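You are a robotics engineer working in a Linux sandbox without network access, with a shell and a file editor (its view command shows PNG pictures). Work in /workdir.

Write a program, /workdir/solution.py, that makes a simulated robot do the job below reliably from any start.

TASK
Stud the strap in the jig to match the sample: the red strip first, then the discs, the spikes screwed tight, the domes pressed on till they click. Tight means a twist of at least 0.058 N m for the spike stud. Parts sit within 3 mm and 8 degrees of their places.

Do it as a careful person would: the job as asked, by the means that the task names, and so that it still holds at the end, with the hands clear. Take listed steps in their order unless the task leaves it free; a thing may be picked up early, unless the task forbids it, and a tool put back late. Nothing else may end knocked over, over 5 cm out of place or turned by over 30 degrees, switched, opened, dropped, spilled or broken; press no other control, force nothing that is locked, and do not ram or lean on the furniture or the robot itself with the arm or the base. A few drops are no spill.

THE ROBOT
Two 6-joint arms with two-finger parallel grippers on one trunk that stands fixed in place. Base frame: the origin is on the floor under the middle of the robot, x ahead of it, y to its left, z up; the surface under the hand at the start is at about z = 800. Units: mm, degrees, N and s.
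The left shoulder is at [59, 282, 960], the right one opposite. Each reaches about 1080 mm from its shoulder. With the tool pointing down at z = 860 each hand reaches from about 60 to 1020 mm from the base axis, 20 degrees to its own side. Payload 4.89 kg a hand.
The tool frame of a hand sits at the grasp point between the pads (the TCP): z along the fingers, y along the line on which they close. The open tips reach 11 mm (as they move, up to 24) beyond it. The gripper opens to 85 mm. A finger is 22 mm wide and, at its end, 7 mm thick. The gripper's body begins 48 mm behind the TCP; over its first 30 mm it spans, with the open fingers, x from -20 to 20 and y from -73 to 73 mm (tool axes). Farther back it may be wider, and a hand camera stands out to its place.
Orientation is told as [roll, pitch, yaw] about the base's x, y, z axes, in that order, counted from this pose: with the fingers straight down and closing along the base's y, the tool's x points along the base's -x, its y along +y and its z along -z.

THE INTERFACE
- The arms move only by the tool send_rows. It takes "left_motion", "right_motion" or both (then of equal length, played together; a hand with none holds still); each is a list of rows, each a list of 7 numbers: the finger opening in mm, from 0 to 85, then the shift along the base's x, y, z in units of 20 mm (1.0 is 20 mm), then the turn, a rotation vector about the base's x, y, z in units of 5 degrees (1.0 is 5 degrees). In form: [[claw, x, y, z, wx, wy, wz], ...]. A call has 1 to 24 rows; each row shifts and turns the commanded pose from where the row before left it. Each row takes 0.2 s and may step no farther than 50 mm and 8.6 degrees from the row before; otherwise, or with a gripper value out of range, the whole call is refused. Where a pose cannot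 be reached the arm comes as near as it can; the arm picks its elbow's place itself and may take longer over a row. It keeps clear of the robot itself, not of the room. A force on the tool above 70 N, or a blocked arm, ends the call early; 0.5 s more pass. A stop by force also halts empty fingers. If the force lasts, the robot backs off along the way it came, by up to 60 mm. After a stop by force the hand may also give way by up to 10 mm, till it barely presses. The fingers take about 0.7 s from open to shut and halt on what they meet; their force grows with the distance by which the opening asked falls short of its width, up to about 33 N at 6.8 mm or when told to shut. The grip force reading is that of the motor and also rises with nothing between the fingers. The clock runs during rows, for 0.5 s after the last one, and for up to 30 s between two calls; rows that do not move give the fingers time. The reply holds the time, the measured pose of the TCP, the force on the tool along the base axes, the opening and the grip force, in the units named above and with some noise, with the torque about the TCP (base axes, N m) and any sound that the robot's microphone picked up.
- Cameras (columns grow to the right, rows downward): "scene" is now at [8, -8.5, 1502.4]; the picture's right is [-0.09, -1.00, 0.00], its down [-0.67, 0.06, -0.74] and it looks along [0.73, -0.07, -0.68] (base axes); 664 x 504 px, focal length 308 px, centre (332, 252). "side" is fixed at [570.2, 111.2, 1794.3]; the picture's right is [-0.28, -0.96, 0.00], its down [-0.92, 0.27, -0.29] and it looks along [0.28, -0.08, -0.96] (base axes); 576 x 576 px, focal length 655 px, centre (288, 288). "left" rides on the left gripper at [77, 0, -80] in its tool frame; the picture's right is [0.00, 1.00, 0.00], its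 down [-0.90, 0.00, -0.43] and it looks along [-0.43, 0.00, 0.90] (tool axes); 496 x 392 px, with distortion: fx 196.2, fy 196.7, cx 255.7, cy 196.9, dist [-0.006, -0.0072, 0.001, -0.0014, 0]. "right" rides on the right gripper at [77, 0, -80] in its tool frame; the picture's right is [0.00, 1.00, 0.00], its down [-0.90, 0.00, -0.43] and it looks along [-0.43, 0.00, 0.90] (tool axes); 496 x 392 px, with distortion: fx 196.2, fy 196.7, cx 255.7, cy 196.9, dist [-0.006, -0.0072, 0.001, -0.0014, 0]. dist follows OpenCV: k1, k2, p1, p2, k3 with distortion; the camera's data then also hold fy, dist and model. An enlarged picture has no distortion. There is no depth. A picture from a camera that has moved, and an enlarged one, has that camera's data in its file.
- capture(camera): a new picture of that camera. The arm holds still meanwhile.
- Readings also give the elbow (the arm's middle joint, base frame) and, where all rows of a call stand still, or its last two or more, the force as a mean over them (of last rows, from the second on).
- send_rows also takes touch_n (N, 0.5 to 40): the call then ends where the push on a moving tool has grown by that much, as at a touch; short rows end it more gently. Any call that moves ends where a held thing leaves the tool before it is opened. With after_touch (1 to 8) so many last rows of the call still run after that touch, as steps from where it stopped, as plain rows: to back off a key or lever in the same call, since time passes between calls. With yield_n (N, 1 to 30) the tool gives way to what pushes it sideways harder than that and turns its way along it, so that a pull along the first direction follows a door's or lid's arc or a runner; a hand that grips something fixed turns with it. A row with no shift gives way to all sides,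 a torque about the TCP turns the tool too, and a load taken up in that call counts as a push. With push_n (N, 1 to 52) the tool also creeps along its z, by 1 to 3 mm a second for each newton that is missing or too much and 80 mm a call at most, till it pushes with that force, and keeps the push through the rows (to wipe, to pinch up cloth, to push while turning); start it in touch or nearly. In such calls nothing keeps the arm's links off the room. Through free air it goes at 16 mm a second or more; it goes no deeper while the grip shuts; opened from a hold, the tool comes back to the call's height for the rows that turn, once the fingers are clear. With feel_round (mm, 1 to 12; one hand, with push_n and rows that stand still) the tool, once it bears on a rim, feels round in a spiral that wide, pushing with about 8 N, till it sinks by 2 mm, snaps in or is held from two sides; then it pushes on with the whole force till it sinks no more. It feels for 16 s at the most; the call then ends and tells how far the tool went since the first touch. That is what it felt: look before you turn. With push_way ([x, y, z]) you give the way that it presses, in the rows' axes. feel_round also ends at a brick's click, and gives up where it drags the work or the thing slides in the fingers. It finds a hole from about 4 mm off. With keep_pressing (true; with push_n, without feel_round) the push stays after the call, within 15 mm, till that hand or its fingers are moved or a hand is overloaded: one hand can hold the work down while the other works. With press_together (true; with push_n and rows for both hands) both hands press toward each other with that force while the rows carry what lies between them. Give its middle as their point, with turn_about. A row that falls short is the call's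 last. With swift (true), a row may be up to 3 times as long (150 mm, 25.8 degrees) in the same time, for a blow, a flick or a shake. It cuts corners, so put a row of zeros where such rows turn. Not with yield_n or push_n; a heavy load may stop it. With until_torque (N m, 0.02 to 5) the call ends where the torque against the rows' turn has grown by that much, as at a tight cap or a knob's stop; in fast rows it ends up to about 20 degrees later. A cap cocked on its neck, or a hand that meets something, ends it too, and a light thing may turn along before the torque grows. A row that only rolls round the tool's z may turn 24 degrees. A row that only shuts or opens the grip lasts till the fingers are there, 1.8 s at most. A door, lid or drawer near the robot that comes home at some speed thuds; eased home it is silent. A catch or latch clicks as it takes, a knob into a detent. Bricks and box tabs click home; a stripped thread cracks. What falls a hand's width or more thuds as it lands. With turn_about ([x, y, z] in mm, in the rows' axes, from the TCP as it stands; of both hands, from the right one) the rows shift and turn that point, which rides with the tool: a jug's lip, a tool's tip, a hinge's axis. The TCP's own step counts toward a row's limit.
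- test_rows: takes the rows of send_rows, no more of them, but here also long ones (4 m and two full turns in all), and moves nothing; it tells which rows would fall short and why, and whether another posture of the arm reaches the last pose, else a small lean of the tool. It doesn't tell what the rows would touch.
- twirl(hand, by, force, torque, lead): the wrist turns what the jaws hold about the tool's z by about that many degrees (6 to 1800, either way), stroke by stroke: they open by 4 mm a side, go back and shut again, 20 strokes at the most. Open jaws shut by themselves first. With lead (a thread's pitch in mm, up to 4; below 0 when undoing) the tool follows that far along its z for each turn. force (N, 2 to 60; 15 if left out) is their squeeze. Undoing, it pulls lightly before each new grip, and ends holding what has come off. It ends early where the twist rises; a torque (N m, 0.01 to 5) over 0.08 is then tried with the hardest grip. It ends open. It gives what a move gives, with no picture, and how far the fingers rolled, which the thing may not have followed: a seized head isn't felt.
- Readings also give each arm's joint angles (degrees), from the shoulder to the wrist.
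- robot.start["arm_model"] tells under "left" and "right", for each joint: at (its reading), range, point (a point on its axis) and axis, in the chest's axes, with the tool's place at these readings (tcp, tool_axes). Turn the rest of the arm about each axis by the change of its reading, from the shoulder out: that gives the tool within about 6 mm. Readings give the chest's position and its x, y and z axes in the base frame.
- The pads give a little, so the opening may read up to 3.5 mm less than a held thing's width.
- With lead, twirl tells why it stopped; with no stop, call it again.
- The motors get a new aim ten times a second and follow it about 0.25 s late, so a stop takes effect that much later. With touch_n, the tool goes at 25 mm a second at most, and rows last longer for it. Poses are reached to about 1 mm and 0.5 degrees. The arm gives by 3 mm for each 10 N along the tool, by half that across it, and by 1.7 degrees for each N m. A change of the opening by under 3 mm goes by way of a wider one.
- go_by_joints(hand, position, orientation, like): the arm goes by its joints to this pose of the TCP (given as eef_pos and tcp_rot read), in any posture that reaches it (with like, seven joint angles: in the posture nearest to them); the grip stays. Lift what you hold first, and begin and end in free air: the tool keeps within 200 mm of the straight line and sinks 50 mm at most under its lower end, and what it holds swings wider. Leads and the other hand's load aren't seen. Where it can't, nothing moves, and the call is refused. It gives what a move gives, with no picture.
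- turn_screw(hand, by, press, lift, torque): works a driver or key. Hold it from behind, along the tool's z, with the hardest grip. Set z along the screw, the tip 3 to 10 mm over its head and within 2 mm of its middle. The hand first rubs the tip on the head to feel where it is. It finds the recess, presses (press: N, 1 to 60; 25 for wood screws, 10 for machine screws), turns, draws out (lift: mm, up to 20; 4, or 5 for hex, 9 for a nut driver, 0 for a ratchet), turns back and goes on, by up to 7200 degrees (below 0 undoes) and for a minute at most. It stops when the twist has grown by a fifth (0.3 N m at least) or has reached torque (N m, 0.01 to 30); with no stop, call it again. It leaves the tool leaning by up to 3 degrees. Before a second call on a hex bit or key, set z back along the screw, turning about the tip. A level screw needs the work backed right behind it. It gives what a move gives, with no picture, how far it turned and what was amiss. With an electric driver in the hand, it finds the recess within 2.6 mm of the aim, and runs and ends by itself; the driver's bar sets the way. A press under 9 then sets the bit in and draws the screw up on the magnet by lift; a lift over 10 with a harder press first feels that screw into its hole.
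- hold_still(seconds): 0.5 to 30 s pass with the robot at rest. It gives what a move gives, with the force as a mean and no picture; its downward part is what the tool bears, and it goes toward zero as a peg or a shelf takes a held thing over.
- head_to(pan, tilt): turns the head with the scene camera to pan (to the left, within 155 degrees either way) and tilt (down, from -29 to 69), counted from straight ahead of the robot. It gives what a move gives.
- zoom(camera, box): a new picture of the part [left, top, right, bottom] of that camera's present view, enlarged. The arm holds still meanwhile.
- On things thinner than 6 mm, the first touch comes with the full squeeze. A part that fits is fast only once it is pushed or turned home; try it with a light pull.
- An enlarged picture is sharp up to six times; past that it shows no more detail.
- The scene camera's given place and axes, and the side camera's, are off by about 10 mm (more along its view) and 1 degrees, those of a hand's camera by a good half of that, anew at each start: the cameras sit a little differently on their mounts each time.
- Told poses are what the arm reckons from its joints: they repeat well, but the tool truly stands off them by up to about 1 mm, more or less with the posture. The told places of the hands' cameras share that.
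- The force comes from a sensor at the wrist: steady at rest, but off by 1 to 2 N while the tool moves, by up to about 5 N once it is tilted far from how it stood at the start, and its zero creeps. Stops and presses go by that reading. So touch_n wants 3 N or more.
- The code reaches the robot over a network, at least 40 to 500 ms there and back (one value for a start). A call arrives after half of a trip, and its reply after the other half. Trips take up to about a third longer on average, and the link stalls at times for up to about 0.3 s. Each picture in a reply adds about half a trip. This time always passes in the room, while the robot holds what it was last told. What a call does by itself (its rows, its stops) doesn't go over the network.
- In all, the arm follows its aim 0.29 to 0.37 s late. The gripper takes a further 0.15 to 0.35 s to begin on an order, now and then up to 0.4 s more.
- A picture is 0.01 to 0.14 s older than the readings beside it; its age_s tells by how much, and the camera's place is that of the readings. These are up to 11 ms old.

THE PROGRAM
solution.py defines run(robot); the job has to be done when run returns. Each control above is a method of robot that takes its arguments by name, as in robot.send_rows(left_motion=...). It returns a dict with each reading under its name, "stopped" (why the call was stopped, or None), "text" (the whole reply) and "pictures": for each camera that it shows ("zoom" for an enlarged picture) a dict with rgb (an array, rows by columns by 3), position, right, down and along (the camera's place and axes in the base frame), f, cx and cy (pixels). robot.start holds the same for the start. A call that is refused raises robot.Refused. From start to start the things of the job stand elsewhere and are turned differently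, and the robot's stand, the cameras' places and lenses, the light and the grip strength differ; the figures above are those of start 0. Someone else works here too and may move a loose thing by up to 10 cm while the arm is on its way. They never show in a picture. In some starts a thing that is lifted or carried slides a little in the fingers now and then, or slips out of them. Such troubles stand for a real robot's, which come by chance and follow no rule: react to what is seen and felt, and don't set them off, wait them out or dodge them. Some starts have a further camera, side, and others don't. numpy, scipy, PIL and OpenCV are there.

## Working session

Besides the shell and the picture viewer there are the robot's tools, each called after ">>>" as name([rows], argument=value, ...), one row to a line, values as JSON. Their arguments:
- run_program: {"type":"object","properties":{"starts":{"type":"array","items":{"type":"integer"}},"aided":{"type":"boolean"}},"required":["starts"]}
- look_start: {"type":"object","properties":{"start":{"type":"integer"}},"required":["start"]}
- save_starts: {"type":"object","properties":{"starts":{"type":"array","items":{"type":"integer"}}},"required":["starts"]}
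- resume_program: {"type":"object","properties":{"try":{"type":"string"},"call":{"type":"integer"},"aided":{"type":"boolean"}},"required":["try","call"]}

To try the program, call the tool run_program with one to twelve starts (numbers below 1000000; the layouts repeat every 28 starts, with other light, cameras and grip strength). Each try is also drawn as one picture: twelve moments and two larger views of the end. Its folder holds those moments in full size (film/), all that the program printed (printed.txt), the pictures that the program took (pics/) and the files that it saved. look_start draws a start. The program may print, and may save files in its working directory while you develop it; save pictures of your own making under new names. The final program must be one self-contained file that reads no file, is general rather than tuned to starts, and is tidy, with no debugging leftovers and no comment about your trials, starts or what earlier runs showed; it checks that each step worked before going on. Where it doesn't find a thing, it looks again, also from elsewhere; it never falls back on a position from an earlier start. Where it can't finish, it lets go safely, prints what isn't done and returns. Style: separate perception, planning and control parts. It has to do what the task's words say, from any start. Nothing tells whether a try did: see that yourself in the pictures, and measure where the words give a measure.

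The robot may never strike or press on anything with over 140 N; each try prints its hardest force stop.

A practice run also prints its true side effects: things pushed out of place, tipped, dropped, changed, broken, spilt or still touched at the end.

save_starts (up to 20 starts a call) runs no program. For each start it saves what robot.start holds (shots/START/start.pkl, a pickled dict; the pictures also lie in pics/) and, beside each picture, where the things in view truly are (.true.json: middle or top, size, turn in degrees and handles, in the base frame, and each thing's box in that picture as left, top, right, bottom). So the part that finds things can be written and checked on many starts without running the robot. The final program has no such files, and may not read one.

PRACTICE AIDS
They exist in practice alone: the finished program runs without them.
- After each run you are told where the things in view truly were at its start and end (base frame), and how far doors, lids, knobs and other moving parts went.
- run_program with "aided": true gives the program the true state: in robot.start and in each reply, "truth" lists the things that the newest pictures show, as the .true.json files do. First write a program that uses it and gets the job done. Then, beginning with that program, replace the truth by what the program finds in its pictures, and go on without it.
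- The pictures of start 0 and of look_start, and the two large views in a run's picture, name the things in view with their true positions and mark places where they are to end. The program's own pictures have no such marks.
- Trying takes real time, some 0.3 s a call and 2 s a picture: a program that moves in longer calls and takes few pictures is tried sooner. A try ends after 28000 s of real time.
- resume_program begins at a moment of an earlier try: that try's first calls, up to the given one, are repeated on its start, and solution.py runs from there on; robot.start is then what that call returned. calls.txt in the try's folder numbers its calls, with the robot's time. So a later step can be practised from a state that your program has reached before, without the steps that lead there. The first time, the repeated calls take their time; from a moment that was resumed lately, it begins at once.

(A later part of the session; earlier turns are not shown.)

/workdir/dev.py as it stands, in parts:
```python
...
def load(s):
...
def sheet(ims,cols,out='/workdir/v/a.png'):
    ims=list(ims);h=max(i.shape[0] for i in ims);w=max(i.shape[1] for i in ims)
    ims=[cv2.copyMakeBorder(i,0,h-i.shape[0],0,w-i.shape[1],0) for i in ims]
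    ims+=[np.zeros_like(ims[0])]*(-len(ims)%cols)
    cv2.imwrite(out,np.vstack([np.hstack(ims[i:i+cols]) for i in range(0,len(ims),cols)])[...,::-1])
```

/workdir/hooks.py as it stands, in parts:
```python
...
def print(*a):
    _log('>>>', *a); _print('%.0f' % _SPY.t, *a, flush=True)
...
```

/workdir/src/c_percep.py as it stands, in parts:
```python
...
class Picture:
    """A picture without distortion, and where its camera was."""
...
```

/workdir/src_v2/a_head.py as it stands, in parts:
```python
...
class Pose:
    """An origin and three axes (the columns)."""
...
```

```bash
cd /workdir; for s in 5 9 11 6 25; do echo == $s; awk '/take .* spike/{f=1} f' runs/019_start$s/log.txt | grep -E "stroke|tighten|down at|tug|fast|!" | cut -c1-150 | head -24; done
```

```text
== 5
[ 828|1289|c764]   down at -102.0 off [0.53 0.01 3.82] [ 0.  -0.1  0. ] lean 0.0 g12.4/31 F[-1.   0.7 -0.4]
[ 835|1327|c767]   stroke False roll 165 twist 0.03 [614.8  -12.4  849.04] g12.4/13 F[-1.2  0.1 -1.3]
[ 838|1342|c770]   tug True g12.4/13 F[-1.5  0.5 -2.7]
[ 850|1382|c774]   stroke False roll 165 twist 0.02 [615.   -12.1  848.74] g12.0/13 F[-1.1 -0.4 -1.1]
[ 858|1400|c778]   stroke True roll -121 twist 0.05 [614.9  -12.4  848.94] g12.0/13 F[-1.5  0.3 -0.4]
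[ 875|1445|c789]   tighten -0.024 roll -99 g12.4/30 F[-0.9  0.9 -1.4]
[ 883|1475|c793]   stroke False roll 165 twist 0.04 [614.8  -12.3  847.74] g12.4/15 F[-1.1  0.2 -1.2]
[ 896|1522|c798]   stroke False roll 165 twist 0.01 [616.2  -12.   846.34] g12.4/14 F[-2.   3.2 -1.1]
[ 908|1562|c803]   stroke True roll 46 twist 0.03 [615.1  -11.8  846.54] g12.4/13 F[-1.5  0.4 -0.6]
[ 925|1622|c813]   tighten -0.010 roll -99 g12.4/31 F[-1.   0.2 -1.2]
[ 942|1676|c823]   tighten -0.008 roll -99 g12.0/31 F[-1.1  0.  -1.5]
[ 958|1739|c833]   tighten 0.004 roll -99 g12.0/30 F[-1.2 -0.2 -0.7]
[ 974|1801|c843]   tighten -0.016 roll -99 g12.0/31 F[-1.3  0.  -1.6]
[ 990|1856|c853]   tighten 0.004 roll -99 g12.4/31 F[-0.7 -0.2 -1.5]
[1006|1898|c863]   tighten 0.013 roll -99 g12.4/30 F[-1.2  0.4 -2. ]
[1023|1944|c873]   tighten -0.026 roll -99 g12.0/31 F[-2.   0.2 -0.6]
[1023|1944|c873]   fast True
[1060|1998|c902]   down at -34.0 off [ 0.22 -0.11  4.13] [ 0.  -0.1  0.2] lean 0.0 g12.0/31 F[-1.3  0.2 -0.4]
[1065|2021|c905]   stroke True roll 8 twist 0.02 [615.5   55.7  848.74] g12.0/13 F[-1.6  1.  -0.7]
[1068|2035|c908]   tug True g12.0/13 F[-1.2  0.5 -2.1]
[1078|2062|c912]   stroke False roll 165 twist 0.01 [615.4   55.8  848.74] g12.4/13 F[-1.7  0.7 -1.4]
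[1087|2077|c917]   stroke True roll -122 twist 0.03 [615.1   55.7  847.94] g12.4/13 F[-1.6 -0.1 -1.2]
[1104|2117|c928]   tighten 0.003 roll -99 g12.0/31 F[-1.8  0.  -1.3]
[1112|2143|c932]   stroke False roll 165 twist 0.02 [615.4   55.4  846.04] g12.4/15 F[-1.   0.  -1.4]
== 9
[ 800|1340|c642]   down at -102.0 off [ 0.06 -0.02  3.98] [0.2 0.3 0.2] lean 0.0 g12.4/37 F[ 1.2 -0.4  0.8]
[ 806|1371|c645]   stroke False roll 165 twist -0.01 [834.7   60.4  849.48] g12.4/16 F[ 0.7  0.4 -0.5]
[ 810|1387|c648]   tug True g12.4/16 F[ 0.4  0.  -0.9]
[ 823|1425|c654]   stroke False roll 165 twist -0.01 [834.6   60.9  849.38] g12.4/16 F[ 1.   0.5 -0.6]
[ 836|1463|c660]   stroke False roll 165 twist -0.02 [834.5   61.5  848.18] g12.4/15 F[ 0.5  0.1 -0.5]
[ 847|1500|c665]   stroke False roll 165 twist -0.01 [834.8   60.8  847.78] g12.4/16 F[ 0.9  1.8 -0.3]
[ 859|1540|c670]   stroke False roll 165 twist -0.03 [834.4   60.5  846.78] g12.4/16 F[ 1.   0.8 -0.4]
[ 871|1579|c675]   stroke False roll 165 twist -0.02 [834.4   61.3  845.78] g12.4/16 F[ 0.8 -1.2 -0.4]
[ 882|1614|c680]   stroke True roll 37 twist -0.03 [834.5   60.1  847.28] g12.4/17 F[ 0.8 -0.3 -0.1]
[ 897|1663|c690]   tighten -0.020 roll -151 g12.4/37 F[ 0.1 -0.3 -0.3]
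[ 910|1710|c700]   tighten 0.000 roll -156 g12.4/37 F[-0.1 -0.4 -0.4]
[ 925|1752|c712]   tighten -0.007 roll -156 g12.0/37 F[ 0.5 -0.9  0.1]
[ 939|1794|c722]   tighten -0.014 roll -151 g12.4/37 F[ 0.7 -0.7 -0.3]
[ 952|1835|c732]   tighten -0.020 roll -154 g12.0/37 F[ 0.8 -1.2  0.2]
[ 965|1873|c742]   tighten 0.010 roll -153 g12.0/37 F[ 0.5 -0.8 -0.1]
[ 978|1913|c752]   tighten -0.004 roll -151 g12.4/37 F[ 0.8 -0.9 -0.3]
[ 978|1913|c752]   fast True
[2150|3897|c1508]   down at -34.0 off [-0.57  0.6   4.22] [-0.2  0.2 -0.1] lean 0.0 g12.4/37 F[-0.2  0.   0.1]
[2157|3935|c1511]   stroke False roll 165 twist 0.00 [834.5   -6.9  849.88] g12.4/20 F[ 0.7 -0.3 -0.6]
[2161|3951|c1514]   tug True g12.4/19 F[ 0.1 -0.8 -1.7]
[2173|3991|c1519]   stroke False roll 165 twist -0.01 [835.2   -7.2  849.48] g12.4/16 F[ 1.1  0.6 -0.7]
[2187|4032|c1525]   stroke False roll 165 twist -0.00 [836.1   -7.6  848.58] g12.4/15 F[ 0.6 -0.3 -0.8]
[2200|4075|c1530]   stroke False roll 165 twist -0.00 [834.4   -7.5  847.28] g12.4/16 F[ 0.7  0.2 -0.2]
[2213|4120|c1535]   stroke False roll 165 twist 0.00 [835.3   -7.5  846.78] g12.4/16 F[ 0.7 -0.1  0.1]
== 11
[3043|4763|c2472]   down at -102.0 off [ 0.06 -0.09  4.33] [0.1 0.2 0.1] lean 0.0 g12.4/44 F[-0.6  0.9  1.8]
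[3051|4804|c2475]   stroke False roll 165 twist 0.01 [885.   163.9  849.35] g12.4/20 F[-0.2  0.6  0.6]
[3054|4820|c2478]   tug True g12.4/20 F[-1.  -0.2  0.1]
[3062|4843|c2482]   stroke True roll -68 twist 0.06 [884.9  164.   849.45] g12.0/20 F[-1.2  0.3  0.6]
[3080|4901|c2493]   tighten -0.010 roll -99 g12.4/45 F[-1.4  0.5  0.5]
[3090|4938|c2498]   stroke False roll 165 twist 0.01 [884.8  164.1  846.75] g12.4/19 F[-0.7  0.8  0.6]
[3100|4972|c2503]   stroke True roll 10 twist 0.03 [884.8  163.9  846.25] g12.4/19 F[-1.3 -0.2  0.1]
[3117|5033|c2513]   tighten -0.014 roll -99 g12.0/44 F[-1.3  0.   0.5]
[3124|5060|c2517]   stroke True roll -10 twist 0.01 [884.9  164.4  845.75] g12.4/19 F[-1.4  0.4  0.7]
[3142|5107|c2528]   tighten 0.013 roll -99 g12.4/44 F[-0.5  0.6  1.5]
[3158|5155|c2538]   tighten -0.004 roll -99 g12.4/45 F[-1.   0.6  0.7]
[3174|5199|c2548]   tighten 0.000 roll -99 g12.0/44 F[-0.9  1.1  1. ]
[3190|5238|c2558]   tighten -0.003 roll -99 g12.0/45 F[-0.5  0.7  0.5]
[3206|5278|c2568]   tighten -0.020 roll -99 g12.4/45 F[-1.3  0.3  0. ]
[3223|5323|c2578]   tighten -0.013 roll -99 g12.4/45 F[-0.6  0.9  0.8]
[3239|5366|c2588]   tighten -0.030 roll -99 g12.4/45 F[-1.1 -0.1  0.8]
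[3239|5366|c2588]   fast True
[3322|5493|c2645]   down at -34.0 off [0.14 0.04 4.24] [-0.  -0.2  0. ] lean 0.0 g12.4/45 F[-0.5  0.2  1.1]
[3331|5543|c2648]   stroke False roll 165 twist 0.01 [885.1   95.6  849.25] g12.4/19 F[-1.4  0.   0.5]
[3334|5559|c2651]   tug True g12.4/19 F[-1.1  0.2  0.2]
[3347|5599|c2656]   stroke False roll 165 twist -0.01 [884.    95.7  849.05] g12.0/20 F[-1.6  0.8  0.8]
[3357|5620|c2661]   stroke True roll -27 twist 0.02 [884.6   95.5  848.25] g12.4/19 F[-0.8  1.2  0.6]
[3375|5672|c2672]   tighten 0.003 roll -99 g12.4/45 F[-0.8  0.2  0.4]
[3383|5708|c2676]   stroke False roll 165 twist 0.02 [885.    96.3  847.05] g12.4/18 F[-1.2  0.6  1. ]
== 6
[1076|1717|c804]   down at -102.0 off [ 0.59 -0.73  4.02] [-0.1  0.3  0. ] lean 0.0 g12.3/28 F[0.1 0.4 0.9]
[1083|1751|c807]   stroke True roll 4 twist 0.03 [835.4  162.1  847.32] g12.3/14 F[0.1 0.6 0.2]
[1086|1767|c810]   tug True g12.3/15 F[ 0.   0.5 -0.6]
[1100|1815|c816]   stroke False roll 165 twist 0.01 [834.4  163.2  846.72] g12.3/14 F[-0.4  0.8  0.3]
[1115|1865|c822]   stroke False roll 165 twist -0.00 [835.1  163.4  846.02] g12.3/14 F[-0.3  0.6  0.2]
[1130|1919|c827]   stroke False roll 165 twist 0.00 [835.8  162.5  844.92] g12.0/14 F[-0.1  0.6  0.3]
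[1142|1950|c832]   stroke False roll 165 twist -0.02 [834.4  162.3  845.02] g12.0/13 F[-0.5  0.9  0. ]
[1154|1988|c836]   stroke False roll 165 twist -0.01 [834.5  162.7  844.82] g12.3/14 F[-0.6  0.9  0. ]
[1169|2032|c841]   stroke True roll 164 twist -0.04 [834.6  163.1  843.42] g12.0/14 F[-0.4  0.7  0.3]
[1186|2068|c851]   tighten 0.003 roll -147 g12.0/28 F[-0.4  0.4  0.4]
[1198|2092|c861]   tighten 0.003 roll -163 g12.3/28 F[-0.3  0.3  0. ]
[1211|2115|c871]   tighten -0.003 roll -164 g12.3/27 F[-0.1  0.6 -0.1]
[1226|2141|c881]   tighten -0.003 roll -151 g12.0/28 F[-0.1  0.3  0.2]
[1241|2166|c893]   tighten -0.013 roll -164 g12.3/28 F[-0.2  0.4  0.1]
[1254|2189|c903]   tighten 0.003 roll -163 g12.3/28 F[-0.8  0.4 -0.2]
[1266|2211|c913]   tighten -0.023 roll -162 g12.3/28 F[-0.3  0.2  0.1]
[1266|2211|c913]   fast True
[1312|2270|c943]   down at -34.0 off [0.2  0.37 4.14] [-0.2  0.  -0.2] lean 0.0 g12.3/27 F[-0.6  0.1  0.8]
[1317|2287|c946]   stroke True roll -94 twist 0.05 [834.9   95.   848.72] g12.3/14 F[0.4 0.2 1.4]
[1320|2298|c949]   tug True g12.3/15 F[-0.6  0.3 -0.4]
[1330|2334|c953]   stroke False roll 165 twist -0.00 [835.    95.2  848.42] g12.0/13 F[-0.6  0.2  0.2]
[1345|2373|c958]   stroke False roll 165 twist 0.01 [835.1   95.2  846.52] g12.3/14 F[0.  0.  0.1]
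[1358|2413|c963]   stroke False roll 165 twist 0.02 [834.7   95.2  845.82] g12.0/14 F[-0.3 -0.2  0.1]
[1370|2447|c967]   stroke False roll 165 twist 0.00 [834.8   95.3  845.52] g12.0/14 F[-0.7  0.5  0.2]
== 25
[1064|1723|c887]   down at -102.0 off [-0.02 -0.19  4.26] [-0.1  0.2  0.1] lean 0.0 g12.2/25 F[-0.3  0.1  0.8]
[1070|1766|c890]   stroke False roll 165 twist 0.04 [835.2 112.  848.6] g12.2/11 F[-0.6  0.2  0.5]
[1074|1784|c893]   tug True g12.2/11 F[-0.4 -0.6 -0.1]
[1086|1831|c898]   stroke False roll 165 twist 0.03 [835.4 112.  848.6] g12.2/13 F[-0.2 -0.2 -0.2]
[1098|1878|c903]   stroke False roll 165 twist 0.03 [835.6 112.  847.4] g12.2/11 F[0.7 0.1 0.9]
[1112|1931|c909]   stroke False roll 165 twist 0.04 [835.4 111.8 846.8] g12.2/13 F[-0.1 -0.3  0.7]
[1126|1983|c914]   stroke True roll 122 twist 0.02 [835.3 112.2 846.4] g12.2/12 F[-0.1  0.5  0.6]
[1145|2034|c924]   tighten -0.003 roll -99 g11.9/26 F[-0.6  0.2  0.8]
[1153|2065|c928]   stroke False roll 165 twist 0.02 [835.4 112.4 846.2] g12.2/12 F[-0.2 -0.6  0.6]
[1166|2097|c935]   stroke True roll 1 twist -0.01 [835.4 112.1 845.3] g11.9/12 F[0.2 0.  0.4]
[1184|2144|c945]   tighten -0.000 roll -128 g12.2/26 F[ 0.5 -0.6  1. ]
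[1197|2170|c955]   tighten -0.007 roll -162 g11.9/26 F[-0.3 -0.4  1. ]
[1209|2196|c965]   tighten -0.013 roll -159 g11.9/26 F[-0.4  0.2  0.7]
[1221|2222|c975]   tighten 0.010 roll -162 g11.9/25 F[-0.3 -0.5  0.1]
[1233|2248|c985]   tighten -0.016 roll -160 g11.9/26 F[-0.1  0.3  0.7]
[1245|2272|c995]   tighten -0.000 roll -161 g11.9/26 F[0.2 0.  0. ]
[1245|2272|c995]   fast True
[1462|2605|c1138]   down at -34.0 off [ 0.05 -0.15  4.55] [-0.1  0.2  0.1] lean 0.0 g12.2/25 F[-0.6 -0.2  0.2]
[1468|2629|c1141]   stroke False roll 165 twist 0.02 [835.5  44.8 848.6] g12.2/11 F[-0.4  0.8  0.6]
[1472|2644|c1144]   tug True g12.2/11 F[-0.5 -0.1 -0.7]
[1483|2673|c1148]   stroke False roll 165 twist 0.02 [835.5  44.3 848. ] g12.2/11 F[-0.8  0.5  0.5]
[1495|2709|c1152]   stroke False roll 165 twist 0.02 [835.6  44.4 848.6] g12.2/10 F[-0.3  0.  -0.1]
[1508|2746|c1157]   stroke False roll 165 twist 0.02 [835.5  44.1 846.6] g12.2/10 F[ 0.6 -0.1  0.2]
[1520|2779|c1161]   stroke False roll 165 twist 0.00 [835.9  44.2 846.3] g12.2/11 F[-0.3  0.4  0.8]
```

```bash
cd /workdir; ls runs | head -60 | tr '\n' ' '; grep -l "twirl" runs/*/solution.py; for d in $(grep -l "twirl" runs/*/solution.py | head -4); do echo "== $d"; grep -i -n "twirl\|twist\|stroke" $(dirname $d)/printed.txt | cut -c1-330 | head -14; done
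```

```text
003_start3 004_start3 005_start3 006_start0 006_start3 007_start0 008_start0 009_start0 010_start11 010_start17 010_start19 010_start21 010_start22 010_start3 010_start4 010_start6 011_start3 012_start3 013_start3 014_start3 015_start3 016_start14 016_start3 017_start3 017_start8 018_start1 018_start11 018_start13 018_start15 018_start17 018_start19 018_start22 018_start26 018_start3 018_start5 018_start7 018_start9 019_start1 019_start11 019_start17 019_start2 019_start22 019_start23 019_start25 019_start3 019_start4 019_start5 019_start6 019_start9 runs/013_start3/solution.py
runs/014_start3/solution.py
== runs/013_start3/solution.py
10:twirl t 167.9 [614.4, -11.5, 849.6] [0.1, -0.1, 0.2] F [0.2, 0.1, 0.6] T [-0.03, 0.03, -0.02] g 19.1 0.1 |  | fingers rolled: 360.0 / strokes: 4
11:{'stopped': None, 't': 167.9, 'fingers rolled': 360.0, 'strokes': 4}
13:twirl t 197.9 [614.9, -11.4, 849.4] [0.4, -0.2, -0.1] F [0.2, -0.2, -0.2] T [0.04, 0.05, 0.0] g 19.1 0.1 |  | fingers rolled: 360.0 / strokes: 4
14:{'stopped': None, 't': 197.9, 'fingers rolled': 360.0, 'strokes': 4}
16:twirl t 227.8 [614.6, -11.4, 849.0] [0.7, -0.2, 0.2] F [0.0, 0.1, 0.4] T [-0.01, 0.03, 0.0] g 19.1 0.1 |  | fingers rolled: 360.0 / strokes: 4
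17:{'stopped': None, 't': 227.8, 'fingers rolled': 360.0, 'strokes': 4}
== runs/014_start3/solution.py
1:twirl t 292.5 [614.0, -11.9, 848.5] [0.2, 0.2, -130.1] F [0.3, -0.6, 0.4] T [0.1, 0.07, 0.01] g 18.9 0.1 |  | fingers rolled: 1030.0 / strokes: 7
25:strokes: 7
```

```bash
cd /workdir; cut -c1-420 runs/014_start3/printed.txt | head -60; echo; tail -32 runs/014_start3/solution.py; for r in 015_start3 016_start3; do echo == $r; cut -c1-200 runs/$r/printed.txt | tail -50 | head -50; done
```

```text
twirl t 292.5 [614.0, -11.9, 848.5] [0.2, 0.2, -130.1] F [0.3, -0.6, 0.4] T [0.1, 0.07, 0.01] g 18.9 0.1 |  | fingers rolled: 1030.0 / strokes: 7
t: 292.5
left_eef_pos: [499.7, 419.6, 1080.6]
left_tcp_rot: [0.3, 0.1, 0.0]
left_force: [0.0, 0.2, -0.2]
left_mean force: [0.2, -0.07, -0.12]
left_ft_torque: [-0.01, -0.02, 0.0]
left_grip_width: 31.5
left_grip_force: 0.0
left_joint angles: [-17.5, -9.3, 0.0, 107.6, 98.3, 90.3, -17.5]
left_elbow: [-2.8, 393.1, 1379.0]
right_eef_pos: [614.0, -11.9, 848.5]
right_tcp_rot: [0.2, 0.2, -130.1]
right_force: [0.3, -0.6, 0.4]
right_mean force: [0.23, -0.78, 0.61]
right_ft_torque: [0.1, 0.07, 0.01]
right_grip_width: 18.9
right_grip_force: 0.1
right_joint angles: [25.2, 35.5, 0.0, 88.0, 123.8, 90.1, 155.3]
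right_elbow: [279.9, -308.9, 1306.1]
chest position: [-0.1, 0.1, 960.0]
chest axes: [[1.0, 0.0, 0.0], [0.0, 1.0, 0.0], [0.0, 0.0, 1.0]]
head pan, tilt: [1.5, 47.9]
fingers rolled: 1030.0
strokes: 7
   truth {'name': 'spike stud', 'centre': [614.0, -11.0, 833.0], 'yaw': 157.0, 'tilt': 0, 'foot_top_z': [820.0, 846.0]}
grip t 294.1 [614.0, -11.8, 848.5] [0.3, 0.2, -130.1] F [0.0, -0.4, 0.3] T [0.06, 0.02, 0.0] g 12.4 40.5 |  | 
[0.01, 0.01, 0.03, 0.02, 0.02, 0.02, 0.02, 0.02]
hold t 309.2 [614.0, -11.9, 848.5] [0.2, 0.2, -130.1] F [0.2, -0.4, 0.7] T [0.08, 0.07, 0.01] g 12.4 41.0 |  | 
hold t 312.9 [614.0, -11.9, 848.5] [0.2, 0.2, -130.1] F [0.3, -0.5, 0.5] T [0.07, 0.07, 0.02] g 12.4 41.0 |  | 
hold t 316.5 [614.0, -11.9, 848.5] [0.2, 0.2, -130.1] F [0.5, -0.3, 0.6] T [0.06, 0.12, 0.02] g 12.4 40.2 |  | 
[0.2, 0.2, -132.1] [0.0, 0.0, 0.0]  
   truth {'name': 'spike stud', 'centre': [614.0, -11.0, 833.0], 'yaw': 155.0, 'tilt': 0, 'foot_top_z': [820.0, 846.0]}
[0.2, 0.2, -134.1] [0.01, 0.01, 0.01]  
[0.2, 0.2, -135.8] [0.02, 0.02, 0.02]  
[0.2, 0.2, -138.0] [0.02, 0.02, 0.02]  
   truth {'name': 'spike stud', 'centre': [614.0, -11.0, 833.0], 'yaw': 149.0, 'tilt': 0, 'foot_top_z': [820.0, 846.0]}
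[0.2, 0.2, -140.1] [0.03, 0.03, 0.03]  
[0.2, 0.2, -142.2] [0.02, 0.02, 0.03]  
[0.2, 0.2, -143.8] [0.02, 0.01, 0.01]  
   truth {'name': 'spike stud', 'centre': [614.0, -11.0, 833.0], 'yaw': 143.0, 'tilt': 0, 'foot_top_z': [820.0, 846.0]}
[0.2, 0.2, -145.9] [0.02, 0.02, 0.01]  
[0.2, 0.2, -148.0] [0.01, 0.02, 0.01]  
[0.2, 0.2, -150.0] [0.03, 0.04, 0.02]  
   truth {'name': 'spike stud', 'centre': [614.0, -12.0, 833.0], 'yaw': 137.0, 'tilt': 0, 'foot_top_z': [820.0, 846.0]}
[0.2, 0.3, -150.0] [0.04, 0.04, 0.04] right hand out of reach, approached as far as the arm can: row 1 (row 1: joint 6 at its end (1 is at the shoulder); short by 1.0 mm and 6.0 degrees) 
[0.2, 0.3, -150.4] [0.03, 0.03, 0.03] right hand out of reach, approached as far as the arm can: row 1 (row 1: joint 6 at its end (1 is at the shoulder); short by 1.0 mm and 6.0 degrees) 
[-0.5, 0.5, -150.4] [0.02, 0.03, 0.03] right hand out of reach, approached as far as the arm can: row 1 (row 1: joint 6 at its end (1 is at the shoulder); short by 1.0 mm and 6.0 degrees) 
   truth {'name': 'spike stud', 'centre': [616.0, -14.0, 833.0], 'yaw': 136.0, 'tilt': 0, 'foot_top_z': [820.0, 846.0]}
[-0.7, 0.5, -150.8] [0.01, 0.01, 0.0] right hand out of reach, approached as far as the arm can: row 1 (row 1: joint 6 at its end (1 is at the shoulder); short by 1.0 mm and 6.0 degrees) 
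[-0.7, 0.6, -150.8] [0.02, 0.02, 0.01] right hand out of reach, approached as far as the arm can: row 1 (row 1: joint 6 at its end (1 is at the shoulder); short by 1.0 mm and 6.0 degrees) 
[-1.1, 0.2, -151.2] [-0.01, -0.01, 0.0] right hand out of reach, approached as far as the arm can: row 1 (row 1: joint 6 at its end (1 is at the shoulder); short by 1.0 mm and 6.0 degrees) 
   truth {'name': 'spike stud', 'centre': [618.0, -17.0, 833.0], 'yaw': 135.0, 'tilt': 1, 'foot_top_z': [820.0, 846.0]}
[-1.1, 0.3, -151.3] [0.02, 0.02, 0.02] right hand out of reach, approached as far as the arm can: row 1 (row 1: joint 6 at its end (1 is at the shoulder); short by 1.0 mm and 6.0 degrees) 
[-1.2, 0.3, -151.6] [0.01, 0.02, 0.01] right hand out of reach, approached as far as the arm can: row 1 (row 1: joint 6 at its end (1 is at the shoulder); short by 1.0 mm and 6.0 degrees) 
[-1.3, 0.3, -151.5] [0.02, 0.01, 0.01] right hand out of reach, approached as far as the arm can: row 1 (row 1: joint 6 at its end (1 is at the shoulder); short by 1.0 mm and 6.0 degrees) 
   truth {'name': 'spike stud', 'centre': [619.0, -20.0, 833.0], 'yaw': 135.0, 'tilt': 1, 'foot_top_z': [820.0, 846.0]}
[-1.7, 0.6, -151.9] [0.02, 0.03, 0.02] right hand out of reach, approached as far as the arm can: row 1 (row 1: joint 6 at its end (1 is at the shoulder); short by 1.0 mm and 6.0 degrees) 
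[-1.9, 0.7, -151.9] [0.0, 0.03, 0.03] right hand out of reach, approached as far as the arm can: row 1 (row 1: joint 6 at its end (1 is at the shoulder); short by 1.0 mm and 6.0 degrees) 
[-2.1, 0.4, -152.2] [0.01, 0.0, 0.03] right hand out of reach, approached as far as the arm can: row 1 (row 1: joint 6 at its end (1 is at the shoulder); short by 1.0 mm and 6.0 degrees) 

import sys; sys.path.insert(0,'/workdir')
from lib2 import *
def run(robot):
    h=H(robot,'right');py=-12
    for i in range(1):
        h.last=robot.twirl(hand='right',by=1800,torque=0.075,lead=0.7);h.show('twirl');print(h.last['text'])
        tell(h.zoom([615,py,830],60,'s'),'spike',[615,py])
    h.grip(0);h.show('grip')
    def tq(n=4):
        v=[]
        for i in range(n): h.still(3);v.append(h.get('ft_torque')[2])
        return v
    print(tq(8))
    h.last=robot.hold_still(seconds=3);h.show('hold')
    h.last=robot.hold_still(seconds=3);h.show('hold')
    h.last=robot.hold_still(seconds=3);h.show('hold')
    for i in range(24):
        h.by([0,0,0],[0,0,-2 if i<10 else -6]);e=h.extra();print(h.get('tcp_rot'),tq(3),e,h.extra())
        if i%3==0: tell(h.zoom([615,py,830],60,'s'),'spike',[615,py])
    save(h)
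== 015_start3
back t 241.1 [615.1, -11.7, 847.7] [-1.1, 0.3, -170.1] F [-0.6, -0.6, 0.8] T [0.07, -0.06, 0.0] g 12.4 8.3 |  | 
-165.1 36.48910355567932
turn t 245.3 [614.9, -11.6, 847.3] [-0.6, 0.7, -140.0] F [0.2, 0.3, 0.7] T [-0.05, 0.04, 0.01] g 12.4 8.3 |  | 
164.9 61.059468030929565
   truth {'name': 'spike stud', 'centre': [615.0, -12.0, 834.0], 'yaw': 176.0, 'tilt': 0, 'foot_top_z': [821.0, 847.0]}
back t 250.8 [615.0, -11.6, 847.6] [-0.9, 0.5, -170.3] F [-0.6, -0.2, 0.4] T [-0.02, -0.03, 0.01] g 12.0 8.7 |  | 
-164.9 71.76003789901733
turn t 255.1 [614.9, -11.6, 847.4] [-0.6, 0.7, -140.4] F [-0.2, -0.8, -0.3] T [0.07, -0.01, 0.01] g 12.0 9.0 |  | 
165.2 99.2520399093628
   truth {'name': 'spike stud', 'centre': [615.0, -12.0, 833.0], 'yaw': -153.0, 'tilt': 1, 'foot_top_z': [820.0, 846.0]}
back t 260.7 [615.0, -11.6, 846.8] [-0.9, 0.6, -170.0] F [0.3, -0.2, 0.4] T [0.03, 0.08, 0.01] g 12.4 8.4 |  | 
-165.1 112.36911082267761
turn t 262.9 [614.9, -11.5, 846.7] [0.0, -1.1, 69.9] F [0.5, 0.0, 0.3] T [0.03, 0.12, 0.0] g 12.4 9.5 | stopped in row 7 (right hand): the torque grew by the amount asked | 
-45.0 125.38067722320557
   truth {'name': 'spike stud', 'centre': [615.0, -12.0, 833.0], 'yaw': 118.0, 'tilt': 0, 'foot_top_z': [820.0, 846.0]}
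   truth {'name': 'spike stud', 'centre': [615.0, -12.0, 833.0], 'yaw': 118.0, 'tilt': 0, 'foot_top_z': [820.0, 846.0]}
back t 266.2 [614.9, -11.4, 846.7] [-0.9, 0.6, -169.2] F [-0.1, -0.3, 0.8] T [0.05, 0.01, 0.01] g 18.9 0.0 |  | 
grip t 267.6 [614.9, -11.6, 846.8] [-0.8, 0.6, -169.3] F [0.3, -1.0, 0.9] T [0.02, 0.07, 0.0] g 12.4 8.3 |  | 
9.5 -162.6 [0.03, 0.11, 0.05] 8.6 
9.5 -159.9 [0.0, 0.05, 0.03] 8.7 
9.5 -156.8 [0.1, 0.07, 0.02] 8.8 
9.5 -153.7 [0.13, 0.05, 0.03] 9.6 
9.5 -150.7 [0.08, 0.14, 0.03] 8.5 
9.5 -147.7 [0.11, 0.13, 0.03] 9.4 
9.5 -145.0 [0.12, 0.2, 0.01] 8.9 
9.5 -141.7 [0.09, 0.0, 0.02] 8.6 
9.5 -133.9 [0.08, 0.06, 0.03] 8.6 
9.5 -125.9 [0.02, 0.09, 0.05] 9.0 
9.5 -117.7 [-0.01, 0.0, 0.03] 8.9 
   truth {'name': 'spike stud', 'centre': [615.0, -11.0, 833.0], 'yaw': 118.0, 'tilt': 0, 'foot_top_z': [820.0, 846.0]}
grip t 280.9 [614.9, -11.6, 846.8] [-0.9, -0.2, 142.5] F [-0.1, -0.2, 0.1] T [0.03, 0.02, 0.01] g 12.4 18.9 |  | 
7.5 -112.8 [0.05, 0.06, 0.04] 18.7 
7.5 -107.9 [0.02, 0.05, 0.03] 18.8 
7.5 -102.9 [0.01, -0.02, 0.07] 19.0 
7.5 -98.0 [0.04, 0.1, 0.07] 18.9 
   truth {'name': 'spike stud', 'centre': [615.0, -11.0, 833.0], 'yaw': 110.0, 'tilt': 0, 'foot_top_z': [820.0, 846.0]}
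grip t 286.7 [614.8, -11.9, 846.7] [-1.0, -0.4, 122.4] F [0.2, -0.4, 0.1] T [0.05, 0.08, 0.03] g 12.0 41.0 |  | 
0 -92.8 [0.0, 0.08, 0.08] 40.6 
0 -87.9 [0.02, 0.09, 0.11] 41.0 
0 -82.9 [0.06, 0.04, 0.12] 40.2 
0 -77.8 [0.11, 0.07, 0.13] 41.1 
0 -72.9 [-0.02, 0.06, 0.15] 40.4 
0 -68.0 [0.08, -0.01, 0.16] 40.7 
0 -53.0 [0.05, 0.15, 0.09] 40.4 
0 -38.1 [0.01, 0.07, 0.19] 40.4 
0 -22.9 [-0.03, -0.05, 0.1] 40.3 
0 -7.9 [0.13, 0.05, 0.14] 40.7 
   truth {'name': 'spike stud', 'centre': [614.0, -12.0, 833.0], 'yaw': 82.0, 'tilt': 0, 'foot_top_z': [820.0, 846.0]}
open t 299.3 [614.8, -11.5, 846.6] [0.4, -1.0, 32.7] F [0.5, -0.8, 0.3] T [0.12, 0.1, 0.02] g 19.1 0.1 |  | 
284.1989960670471
== 016_start3
up t 33.9 [614.6, -12.3, 853.2] [-0.1, 0.0, 0.0] F [-0.2, 0.0, -0.7] T [-0.01, -0.01, -0.01] g 12.4 40.5 |  | 
down (-1, 0) [613.5 -12.3 852.2] t 37.9 [614.3, -12.3, 850.2] [-0.1, -0.1, 0.0] F [0.5, -0.1, 0.6] T [0.02, 0.03, -0.01] g 12.4 40.5 | stopped in row 6 (right hand): TOUCH | 
   truth {'name': 'spike stud', 'centre': [615.0, -12.0, 837.0], 'yaw': 109.0, 'tilt': 0, 'foot_top_z': [824.0, 850.0]}
   truth {'name': 'waist strap', 'centre': [615.0, 90.0, 817.0], 'yaw': -90.0, 'tilt': 0, 'foot_top_z': [809.0, 825.0]}
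up t 39.4 [613.2, -12.3, 853.0] [-0.1, 0.0, 0.0] F [0.8, -1.3, 0.6] T [0.18, 0.13, -0.01] g 12.4 40.7 |  | 
down (-2, 0) [613.5 -12.4 852.2] t 43.4 [613.6, -12.2, 850.4] [-0.1, -0.2, 0.0] F [3.3, -0.3, 1.6] T [0.07, 0.03, 0.0] g 12.4 40.7 | stopped in row 6 (right hand): TOUCH | 
   truth {'name': 'spike stud', 'centre': [614.0, -12.0, 837.0], 'yaw': 109.0, 'tilt': 0, 'foot_top_z': [824.0, 850.0]}
   truth {'name': 'waist strap', 'centre': [615.0, 90.0, 817.0], 'yaw': -90.0, 'tilt': 1, 'foot_top_z': [809.0, 826.0]}
up t 44.7 [612.2, -12.3, 852.9] [-0.1, 0.0, 0.0] F [0.7, 0.1, -0.4] T [-0.02, 0.11, -0.01] g 12.4 41.3 |  | 
down (-3, 0) [612.4 -12.3 852.4] t 47.4 [613.2, -12.3, 850.3] [-0.1, -0.1, 0.0] F [1.3, -0.2, 1.4] T [0.03, 0.04, 0.01] g 12.4 40.4 | stopped in row 5 (right hand): TOUCH | 
   truth {'name': 'spike stud', 'centre': [614.0, -12.0, 837.0], 'yaw': 109.0, 'tilt': 0, 'foot_top_z': [824.0, 850.0]}
   truth {'name': 'waist strap', 'centre': [614.0, 90.0, 817.0], 'yaw': -90.0, 'tilt': 0, 'foot_top_z': [809.0, 825.0]}
up t 48.8 [611.9, -12.4, 853.0] [-0.1, 0.0, 0.0] F [0.3, 0.0, 0.6] T [0.0, 0.08, 0.0] g 12.4 41.0 |  | 
down (0, 3) [615.3  -9.  852.1] t 51.4 [615.3, -8.0, 851.0] [-0.1, -0.1, 0.0] F [0.4, -0.4, 1.0] T [0.06, 0.06, 0.0] g 12.4 40.8 | stopped in row 5 (right hand): TOUCH | 
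   truth {'name': 'spike stud', 'centre': [616.0, -8.0, 838.0], 'yaw': 109.0, 'tilt': 0, 'foot_top_z': [825.0, 851.0]}
   truth {'name': 'waist strap', 'centre': [614.0, 90.0, 817.0], 'yaw': -90.0, 'tilt': 0, 'foot_top_z': [809.0, 825.0]}
up t 52.7 [615.4, -8.2, 854.3] [-0.1, -0.1, 0.0] F [0.3, -0.3, 0.1] T [0.04, 0.06, 0.0] g 12.4 41.1 |  | 
down (0, 2) [615.3 -10.4 852.2] t 55.2 [615.4, -10.2, 851.1] [-0.1, -0.1, 0.0] F [0.2, -0.4, 0.1] T [0.06, 0.02, 0.0] g 12.4 40.9 | stopped in row 4 (right hand): TOUCH | 
   truth {'name': 'spike stud', 'centre': [616.0, -10.0, 838.0], 'yaw': 109.0, 'tilt': 0, 'foot_top_z': [825.0, 851.0]}
   truth {'name': 'waist strap', 'centre': [614.0, 90.0, 817.0], 'yaw': -90.0, 'tilt': 0, 'foot_top_z': [809.0, 825.0]}
up t 56.5 [615.1, -10.2, 854.2] [-0.1, 0.0, 0.0] F [0.1, -0.2, -0.3] T [0.03, 0.03, -0.01] g 12.4 41.1 |  | 
down (0, 1) [614.8 -11.1 851.9] t 60.2 [614.8, -11.3, 850.0] [-0.2, 0.1, 0.0] F [0.8, -0.1, 1.3] T [0.0, 0.12, 0.0] g 12.4 41.0 | stopped in row 4 (right hand): TOUCH | 
   truth {'name': 'spike stud', 'centre': [615.0, -12.0, 837.0], 'yaw': 109.0, 'tilt': 0, 'foot_top_z': [824.0, 850.0]}
   truth {'name': 'waist strap', 'centre': [615.0, 90.0, 817.0], 'yaw': -90.0, 'tilt': 0, 'foot_top_z': [809.0, 825.0]}
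up t 61.6 [615.0, -11.5, 853.6] [-0.3, 0.1, 0.0] F [0.4, 0.0, -0.1] T [-0.02, 0.07, -0.02] g 12.4 40.8 |  | 
down (0, -1) [614.9 -12.5 851.9] t 64.2 [615.0, -12.5, 850.2] [0.2, 0.2, 0.0] F [0.3, -0.3, 0.5] T [0.05, 0.06, 0.01] g 12.4 40.9 | stopped in row 5 (right hand): TOUCH | 
   truth {'name': 'spike stud', 'centre': [615.0, -13.0, 837.0], 'yaw': 109.0, 'tilt': 0, 'foot_top_z': [824.0, 850.0]}
   truth {'name': 'waist strap', 'centre': [615.0, 89.0, 817.0], 'yaw': -90.0, 'tilt': 0, 'foot_top_z': [809.0, 825.0]}
up t 65.5 [615.0, -12.5, 853.1] [0.2, 0.2, 0.0] F [0.0, -0.3, 0.2] T [0.04, 0.02, -0.01] g 12.4 40.5 |  | 
down (0, -2) [615.1 -14.1 851.9] t 69.3 [614.9, -14.3, 850.1] [0.1, 0.3, 0.0] F [0.1, -3.7, 1.9] T [-0.02, 0.07, -0.02] g 12.4 40.3 | stopped in row 5 (right hand): TOUCH | 
   truth {'name': 'spike stud', 'centre': [615.0, -14.0, 837.0], 'yaw': 109.0, 'tilt': 0, 'foot_top_z': [824.0, 850.0]}
   truth {'name': 'waist strap', 'centre': [615.0, 87.0, 817.0], 'yaw': -90.0, 'tilt': 0, 'foot_top_z': [809.0, 825.0]}
up t 70.6 [615.1, -13.3, 853.0] [0.2, 0.3, 0.0] F [0.3, 0.3, 0.3] T [-0.04, 0.06, 0.02] g 12.4 40.8 |  | 
down (0, -3) [615.1 -15.2 852.1] t 73.2 [615.2, -14.9, 850.2] [0.2, 0.2, 0.0] F [0.0, 0.7, 1.9] T [-0.12, 0.05, -0.01] g 12.4 40.9 | stopped in row 5 (right hand): TOUCH | 
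   truth {'name': 'spike stud', 'centre': [615.0, -15.0, 837.0], 'yaw': 109.0, 'tilt': 1, 'foot_top_z': [824.0, 850.0]}
   truth {'name': 'waist strap', 'centre': [615.0, 87.0, 817.0], 'yaw': -90.0, 'tilt': 0, 'foot_top_z': [809.0, 825.0]}
up t 74.5 [614.9, -15.0, 853.3] [0.2, 0.3, 0.0] F [0.7, 0.3, 0.3] T [-0.04, 0.11, 0.0] g 12.4 40.9 |  | 
down t 77.1 [614.9, -11.6, 851.0] [0.3, -0.2, 0.0] F [0.2, -0.7, 1.0] T [0.1, 0.04, 0.0] g 12.4 40.6 | stopped in row 4 (right hand): TOUCH | 
   truth {'name': 'spike stud', 'centre': [634.0, -3.0, 818.0], 'yaw': 128.0, 'tilt': 107, 'foot_top_z': [807.0, 829.0]}
leaned t 85.0 [613.6, -11.9, 851.1] [0.5, 2.5, -174.6] F [-0.2, -0.5, 0.7] T [0.07, 0.01, 0.0] g 22.1 0.1 |  | 
turn t 90.0 [614.2, -12.0, 851.2] [1.8, 1.8, -134.3] F [-0.3, -0.9, 0.3] T [0.12, -0.02, 0.01] g 6.3 0.1 |  | 
   truth {'name': 'spike stud', 'centre': [636.0, -5.0, 818.0], 'yaw': 124.0, 'tilt': 108, 'foot_top_z': [807.0, 829.0]}
   truth {'name': 'waist strap', 'centre': [615.0, 87.0, 817.0], 'yaw': -90.0, 'tilt': 0, 'foot_top_z': [809.0, 825.0]}
turn t 98.7 [613.7, -11.8, 851.2] [1.7, 1.8, -134.5] F [0.6, -0.5, 0.3] T [0.06, 0.11, 0.01] g 7.1 0.0 |  | 
   truth {'name': 'spike stud', 'centre': [636.0, -4.0, 818.0], 'yaw': 124.0, 'tilt': 107, 'foot_top_z': [807.0, 829.0]}
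   truth {'name': 'waist strap', 'centre': [615.0, 87.0, 817.0], 'yaw': -90.0, 'tilt': 0, 'foot_top_z': [809.0, 825.0]}
turn t 107.9 [613.9, -11.7, 851.2] [1.9, 1.8, -134.7] F [0.9, -1.2, 0.8] T [0.17, 0.16, 0.0] g 8.0 0.1 |  | 
   truth {'name': 'spike stud', 'centre': [636.0, -4.0, 818.0], 'yaw': 124.0, 'tilt': 107, 'foot_top_z': [807.0, 829.0]}
   truth {'name': 'waist strap', 'centre': [615.0, 87.0, 817.0], 'yaw': -90.0, 'tilt': 0, 'foot_top_z': [809.0, 825.0]}
248.45740699768066
```

```bash
cd /workdir; cat dev.py t12.py; for s in 1 4 17 23 9 22; do echo == $s; grep -n -E "strip|row " runs/019_start$s/log.txt | cut -c1-190 | head -9; done
```

```text
import glob,pickle,time,sys
def source(): return ''.join(open(f).read() for f in sorted(glob.glob('/workdir/src/*.py')))
exec(compile(source(),'src','exec'))
np.set_printoptions(precision=2,suppress=True,linewidth=220)
def tthings(r,name):
    T=r['truth'];T=T if isinstance(T,list) else T['things']
    return [t for t in T if name in t['name']]
def load(s):
    D=pickle.load(open(f'/workdir/data/{s}.pkl','rb'))
    def pic(p):
        x=D['fix'][p['side']];p=dict(p);p['cx']+=.5;p['cy']+=.5
        q=Picture(p,Pose(x[:3],turn_by(x[3:])));q.d=p;return q
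    D['pics']=lambda t:[pic(p) for p in D['shots'] if t in p['tag']]
    c=np.array(tthings(D['start'],'red leather')[0]['centre']);d=np.mean([x['centre'] for x in tthings(D['start'],'concho')],0)
    e=np.array([0,np.sign(d[1]-c[1]),0.]);n=np.cross(UP,e);o=c-80*n;o[2]=809
    D['board']=Pose(o,np.column_stack([e,n,UP]))
    return D
def draw(pic,items,crop=None,size=240,gamma=.7):
    im=(255*(pic.rgb/255.)**gamma).astype(np.uint8)
    if crop is not None:
        c=pic.project(crop[0]);h=crop[1]*pic.scale(crop[0]);k=size/(2*h);M=np.array([[k,0,size/2-k*c[0]],[0,k,size/2-k*c[1]]])
        im=cv2.warpAffine(im,M,(size,size),flags=cv2.INTER_CUBIC)
    else: M=np.eye(3)[:2]
    for sh,po in items:
        for u in pic.project(outline(sh,po,pic,1.5)[0]):
            u=M@[*u,1];cv2.circle(im,(int(u[0]*16),int(u[1]*16)),10,(0,255,0),-1,cv2.LINE_AA,4)
    return im
def sheet(ims,cols,out='/workdir/v/a.png'):
    ims=list(ims);h=max(i.shape[0] for i in ims);w=max(i.shape[1] for i in ims)
    ims=[cv2.copyMakeBorder(i,0,h-i.shape[0],0,w-i.shape[1],0) for i in ims]
    ims+=[np.zeros_like(ims[0])]*(-len(ims)%cols)
    cv2.imwrite(out,np.vstack([np.hstack(ims[i:i+cols]) for i in range(0,len(ims),cols)])[...,::-1])
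from dev import *
import json
def rpic(run,n):
    d=json.load(open(f'runs/{run}/pics/{n:03d}_zoom.json'));d['rgb']=cv2.imread(f'runs/{run}/pics/{n:03d}_zoom.png')[...,::-1].copy()
    return Picture(d)
if __name__=='__main__':
    P=[rpic('017_start3',n) for n in (89,91,94,96,98,101,103)]
    sheet([p.rgb for p in P],4)
    print([p.rgb.shape for p in P])
== 1
25:[ 317| 470|c207]    locate_row 0.39 [0.11 0.03 0.11]
26:[ 317| 470|c207] row right [885.01 -90.08 808.17] -89.86
27:[ 326| 486|c216]   close right guess strip 0.44 t0 [ 15. -79.] -> strip 0.28 at [ 17.6 -89.2   4.4] tilt 3 NO TRUTH
28:[ 326| 487|c216] >>> setback: the right hand cannot get at the strip
29:[ 326| 488|c216] >>> setback: there is no strip that a hand can get at
30:[ 342| 516|c227]    locate_row 0.40 [-0.13  0.06  0.16]
31:[ 342| 516|c227] row right [884.87 -90.01 808.17] -89.88
32:[ 350| 534|c236]   close right guess strip 0.43 t0 [ 15. -79.] -> None
33:[ 350| 534|c236] >>> setback: a strip is no longer where it was
== 4
77:[ 657|1012|c525]    locate_row 0.40 [-0.05  0.03 -0.05]
78:[ 657|1012|c525] row right [ 835.22 -140.87  808.43] -90.11
79:[ 663|1022|c534]   close right guess strip 0.43 t0 [ 15. -79.] -> None
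80:[ 663|1022|c534] >>> setback: a strip is no longer where it was
81:[ 674|1039|c545]    locate_row 0.39 [-0.   -0.06 -0.11]
82:[ 674|1039|c545] row right [ 835.22 -140.93  808.43] -90.11
83:[ 680|1052|c554]   close right guess strip 0.43 t0 [ 15. -79.] -> strip 0.24 at [ 18.2 -88.7   3.2] tilt 6 NO TRUTH
84:[ 680|1052|c554] >>> setback: the right hand cannot get at the strip
85:[ 680|1054|c554] >>> setback: there is no strip that a hand can get at
== 17
29:[ 280| 446|c230]    locate_row 0.40 [ 0.03  0.04 -0.16]
30:[ 280| 446|c230] row left [564.37  39.38 808.75] 89.88
31:[ 286| 459|c239]   close left guess strip 0.46 t0 [13. 79.] -> strip 0.35 at [14.9 80.   8.9] tilt 0 err [-0.6 14.4 -0.4] true tilt 0
32:[ 286| 460|c239] take left strip lean -0 head -90 x 0.0 hold 2.8
39:[ 303| 489|c251] >>> setback: the strip slid in the fingers
41:[ 318| 518|c266]    locate_row 0.39 [-0.1  -0.04 -0.2 ]
42:[ 318| 518|c266] row left [564.28  39.35 808.75] 89.88
43:[ 324| 534|c275]   close left guess strip 1.00 t0 [ 0. 80.] -> strip 0.36 at [-9.9 80.1  9.3] tilt 0 err [-0.8  4.6  0.1] true tilt 0
44:[ 324| 534|c275] take left strip lean -0 head -90 x -0.0 hold 2.9
== 23
33:[ 281| 471|c254]    locate_row 0.41 [ 0.09 -0.   -0.03]
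34:[ 281| 471|c254] row left [614.63  89.13 808.55] 89.91
35:[ 286| 483|c263]   close left guess strip 0.49 t0 [13. 79.] -> strip 0.38 at [ 5.3 80.2  9.5] tilt 0 err [-0.5  4.5  0.1] true tilt 0
36:[ 286| 483|c263] take left strip lean -0 head -90 x -0.0 hold 2.9
39:[ 296| 500|c270]       ! stopped in row 1 (left hand): the held thing left the tool; the commanded pose is now the measured one 
41:[ 309| 522|c283]    locate_row 0.41 [-0.12  0.05 -0.13]
42:[ 309| 522|c283] row left [614.51  89.18 808.55] 89.91
43:[ 314| 535|c292]   close left guess strip 0.44 t0 [-15. -81.] -> strip 0.27 at [-15.1 -90.2   8.7] tilt 7 NO TRUTH
44:[ 314| 535|c292] take left strip lean -0 head -90 x -0.0 hold 3.0
== 9
34:[ 308| 529|c259]    locate_row 0.40 [ 0.05 -0.02 -0.21]
35:[ 308| 529|c259] row right [834.85 -39.91 809.15] -89.89
36:[ 314| 546|c268]   close right guess strip 0.45 t0 [23. -3.] -> None
37:[ 314| 546|c268] >>> setback: a strip is no longer where it was
38:[ 324| 569|c279]    locate_row 0.40 [-0.16  0.01 -0.07]
39:[ 324| 569|c279] row right [834.69 -39.9  809.15] -89.87
40:[ 329| 585|c288]   close right guess strip 0.45 t0 [ 15. -79.] -> strip 0.26 at [ 18.6 -88.8   4. ] tilt 4 NO TRUTH
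41:[ 329| 586|c288] >>> setback: the right hand cannot get at the strip
42:[ 329| 587|c288] >>> setback: there is no strip that a hand can get at
== 22
22:[ 214| 371|c186]    locate_row 0.40 [-0.86  0.72 -0.02]
23:[ 214| 371|c186] row left [834.89  10.38 809.51] -90.04
24:[ 218| 383|c195]   close left guess strip 0.45 t0 [19. -2.] -> None
25:[ 218| 383|c195] >>> setback: a strip is no longer where it was
26:[ 229| 403|c206]    locate_row 0.40 [-0.07  0.01  0.03]
27:[ 229| 403|c206] row left [834.82  10.39 809.51] -89.98
28:[ 234| 415|c215]   close left guess strip 0.45 t0 [ 15. -79.] -> strip 0.20 at [ 18.4 -88.1   2. ] tilt 6 NO TRUTH
29:[ 234| 416|c215] >>> setback: the left hand cannot get at the strip
30:[ 234| 418|c215] >>> setback: there is no strip that a hand can get at
```

```bash
cd /workdir; cat > t14.py <<'E'
from dev import *
import json,os
def run_pics(run):
    fs=sorted([f for f in os.listdir(f'runs/{run}/pics') if f.endswith('.png') and not f.startswith('000_')],key=lambda f:int(f.split('_')[0]))
    return fs
_cache={}
def recs(run):
    if run not in _cache: _cache[run]=(pickle.load(open(f'runs/{run}/rec.pkl','rb')),run_pics(run))
    return _cache[run][0]
def pics_of(run,rec):
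    fs=_cache[run][1];out=[]
    for k,o,a,f,c in rec['pics']:
        fn=f'runs/{run}/pics/'+fs[k-1]
        d=json.load(open(fn[:-4]+'.json'));d['rgb']=cv2.imread(fn)[...,::-1].copy()
        p=Picture(d);p.camera=Pose(o,a);out.append(p)
    return out
if __name__=='__main__':
    ims=[]
    for s in (1,4,17,23,9,22):
        run=f'019_start{s}';R=[r for r in recs(run) if r['caller']=='overview']
        r=R[2];p=pics_of(run,r)[0];b=Pose(*r['board'])
        ims.append(p.rgb)
        print(s,len(R),p.rgb.shape)
    sheet(ims,3)
E
python3 t14.py
```

```text
1 12 (388, 496, 3)
4 13 (388, 496, 3)
17 4 (388, 496, 3)
23 4 (388, 496, 3)
9 7 (388, 496, 3)
22 5 (388, 496, 3)
```

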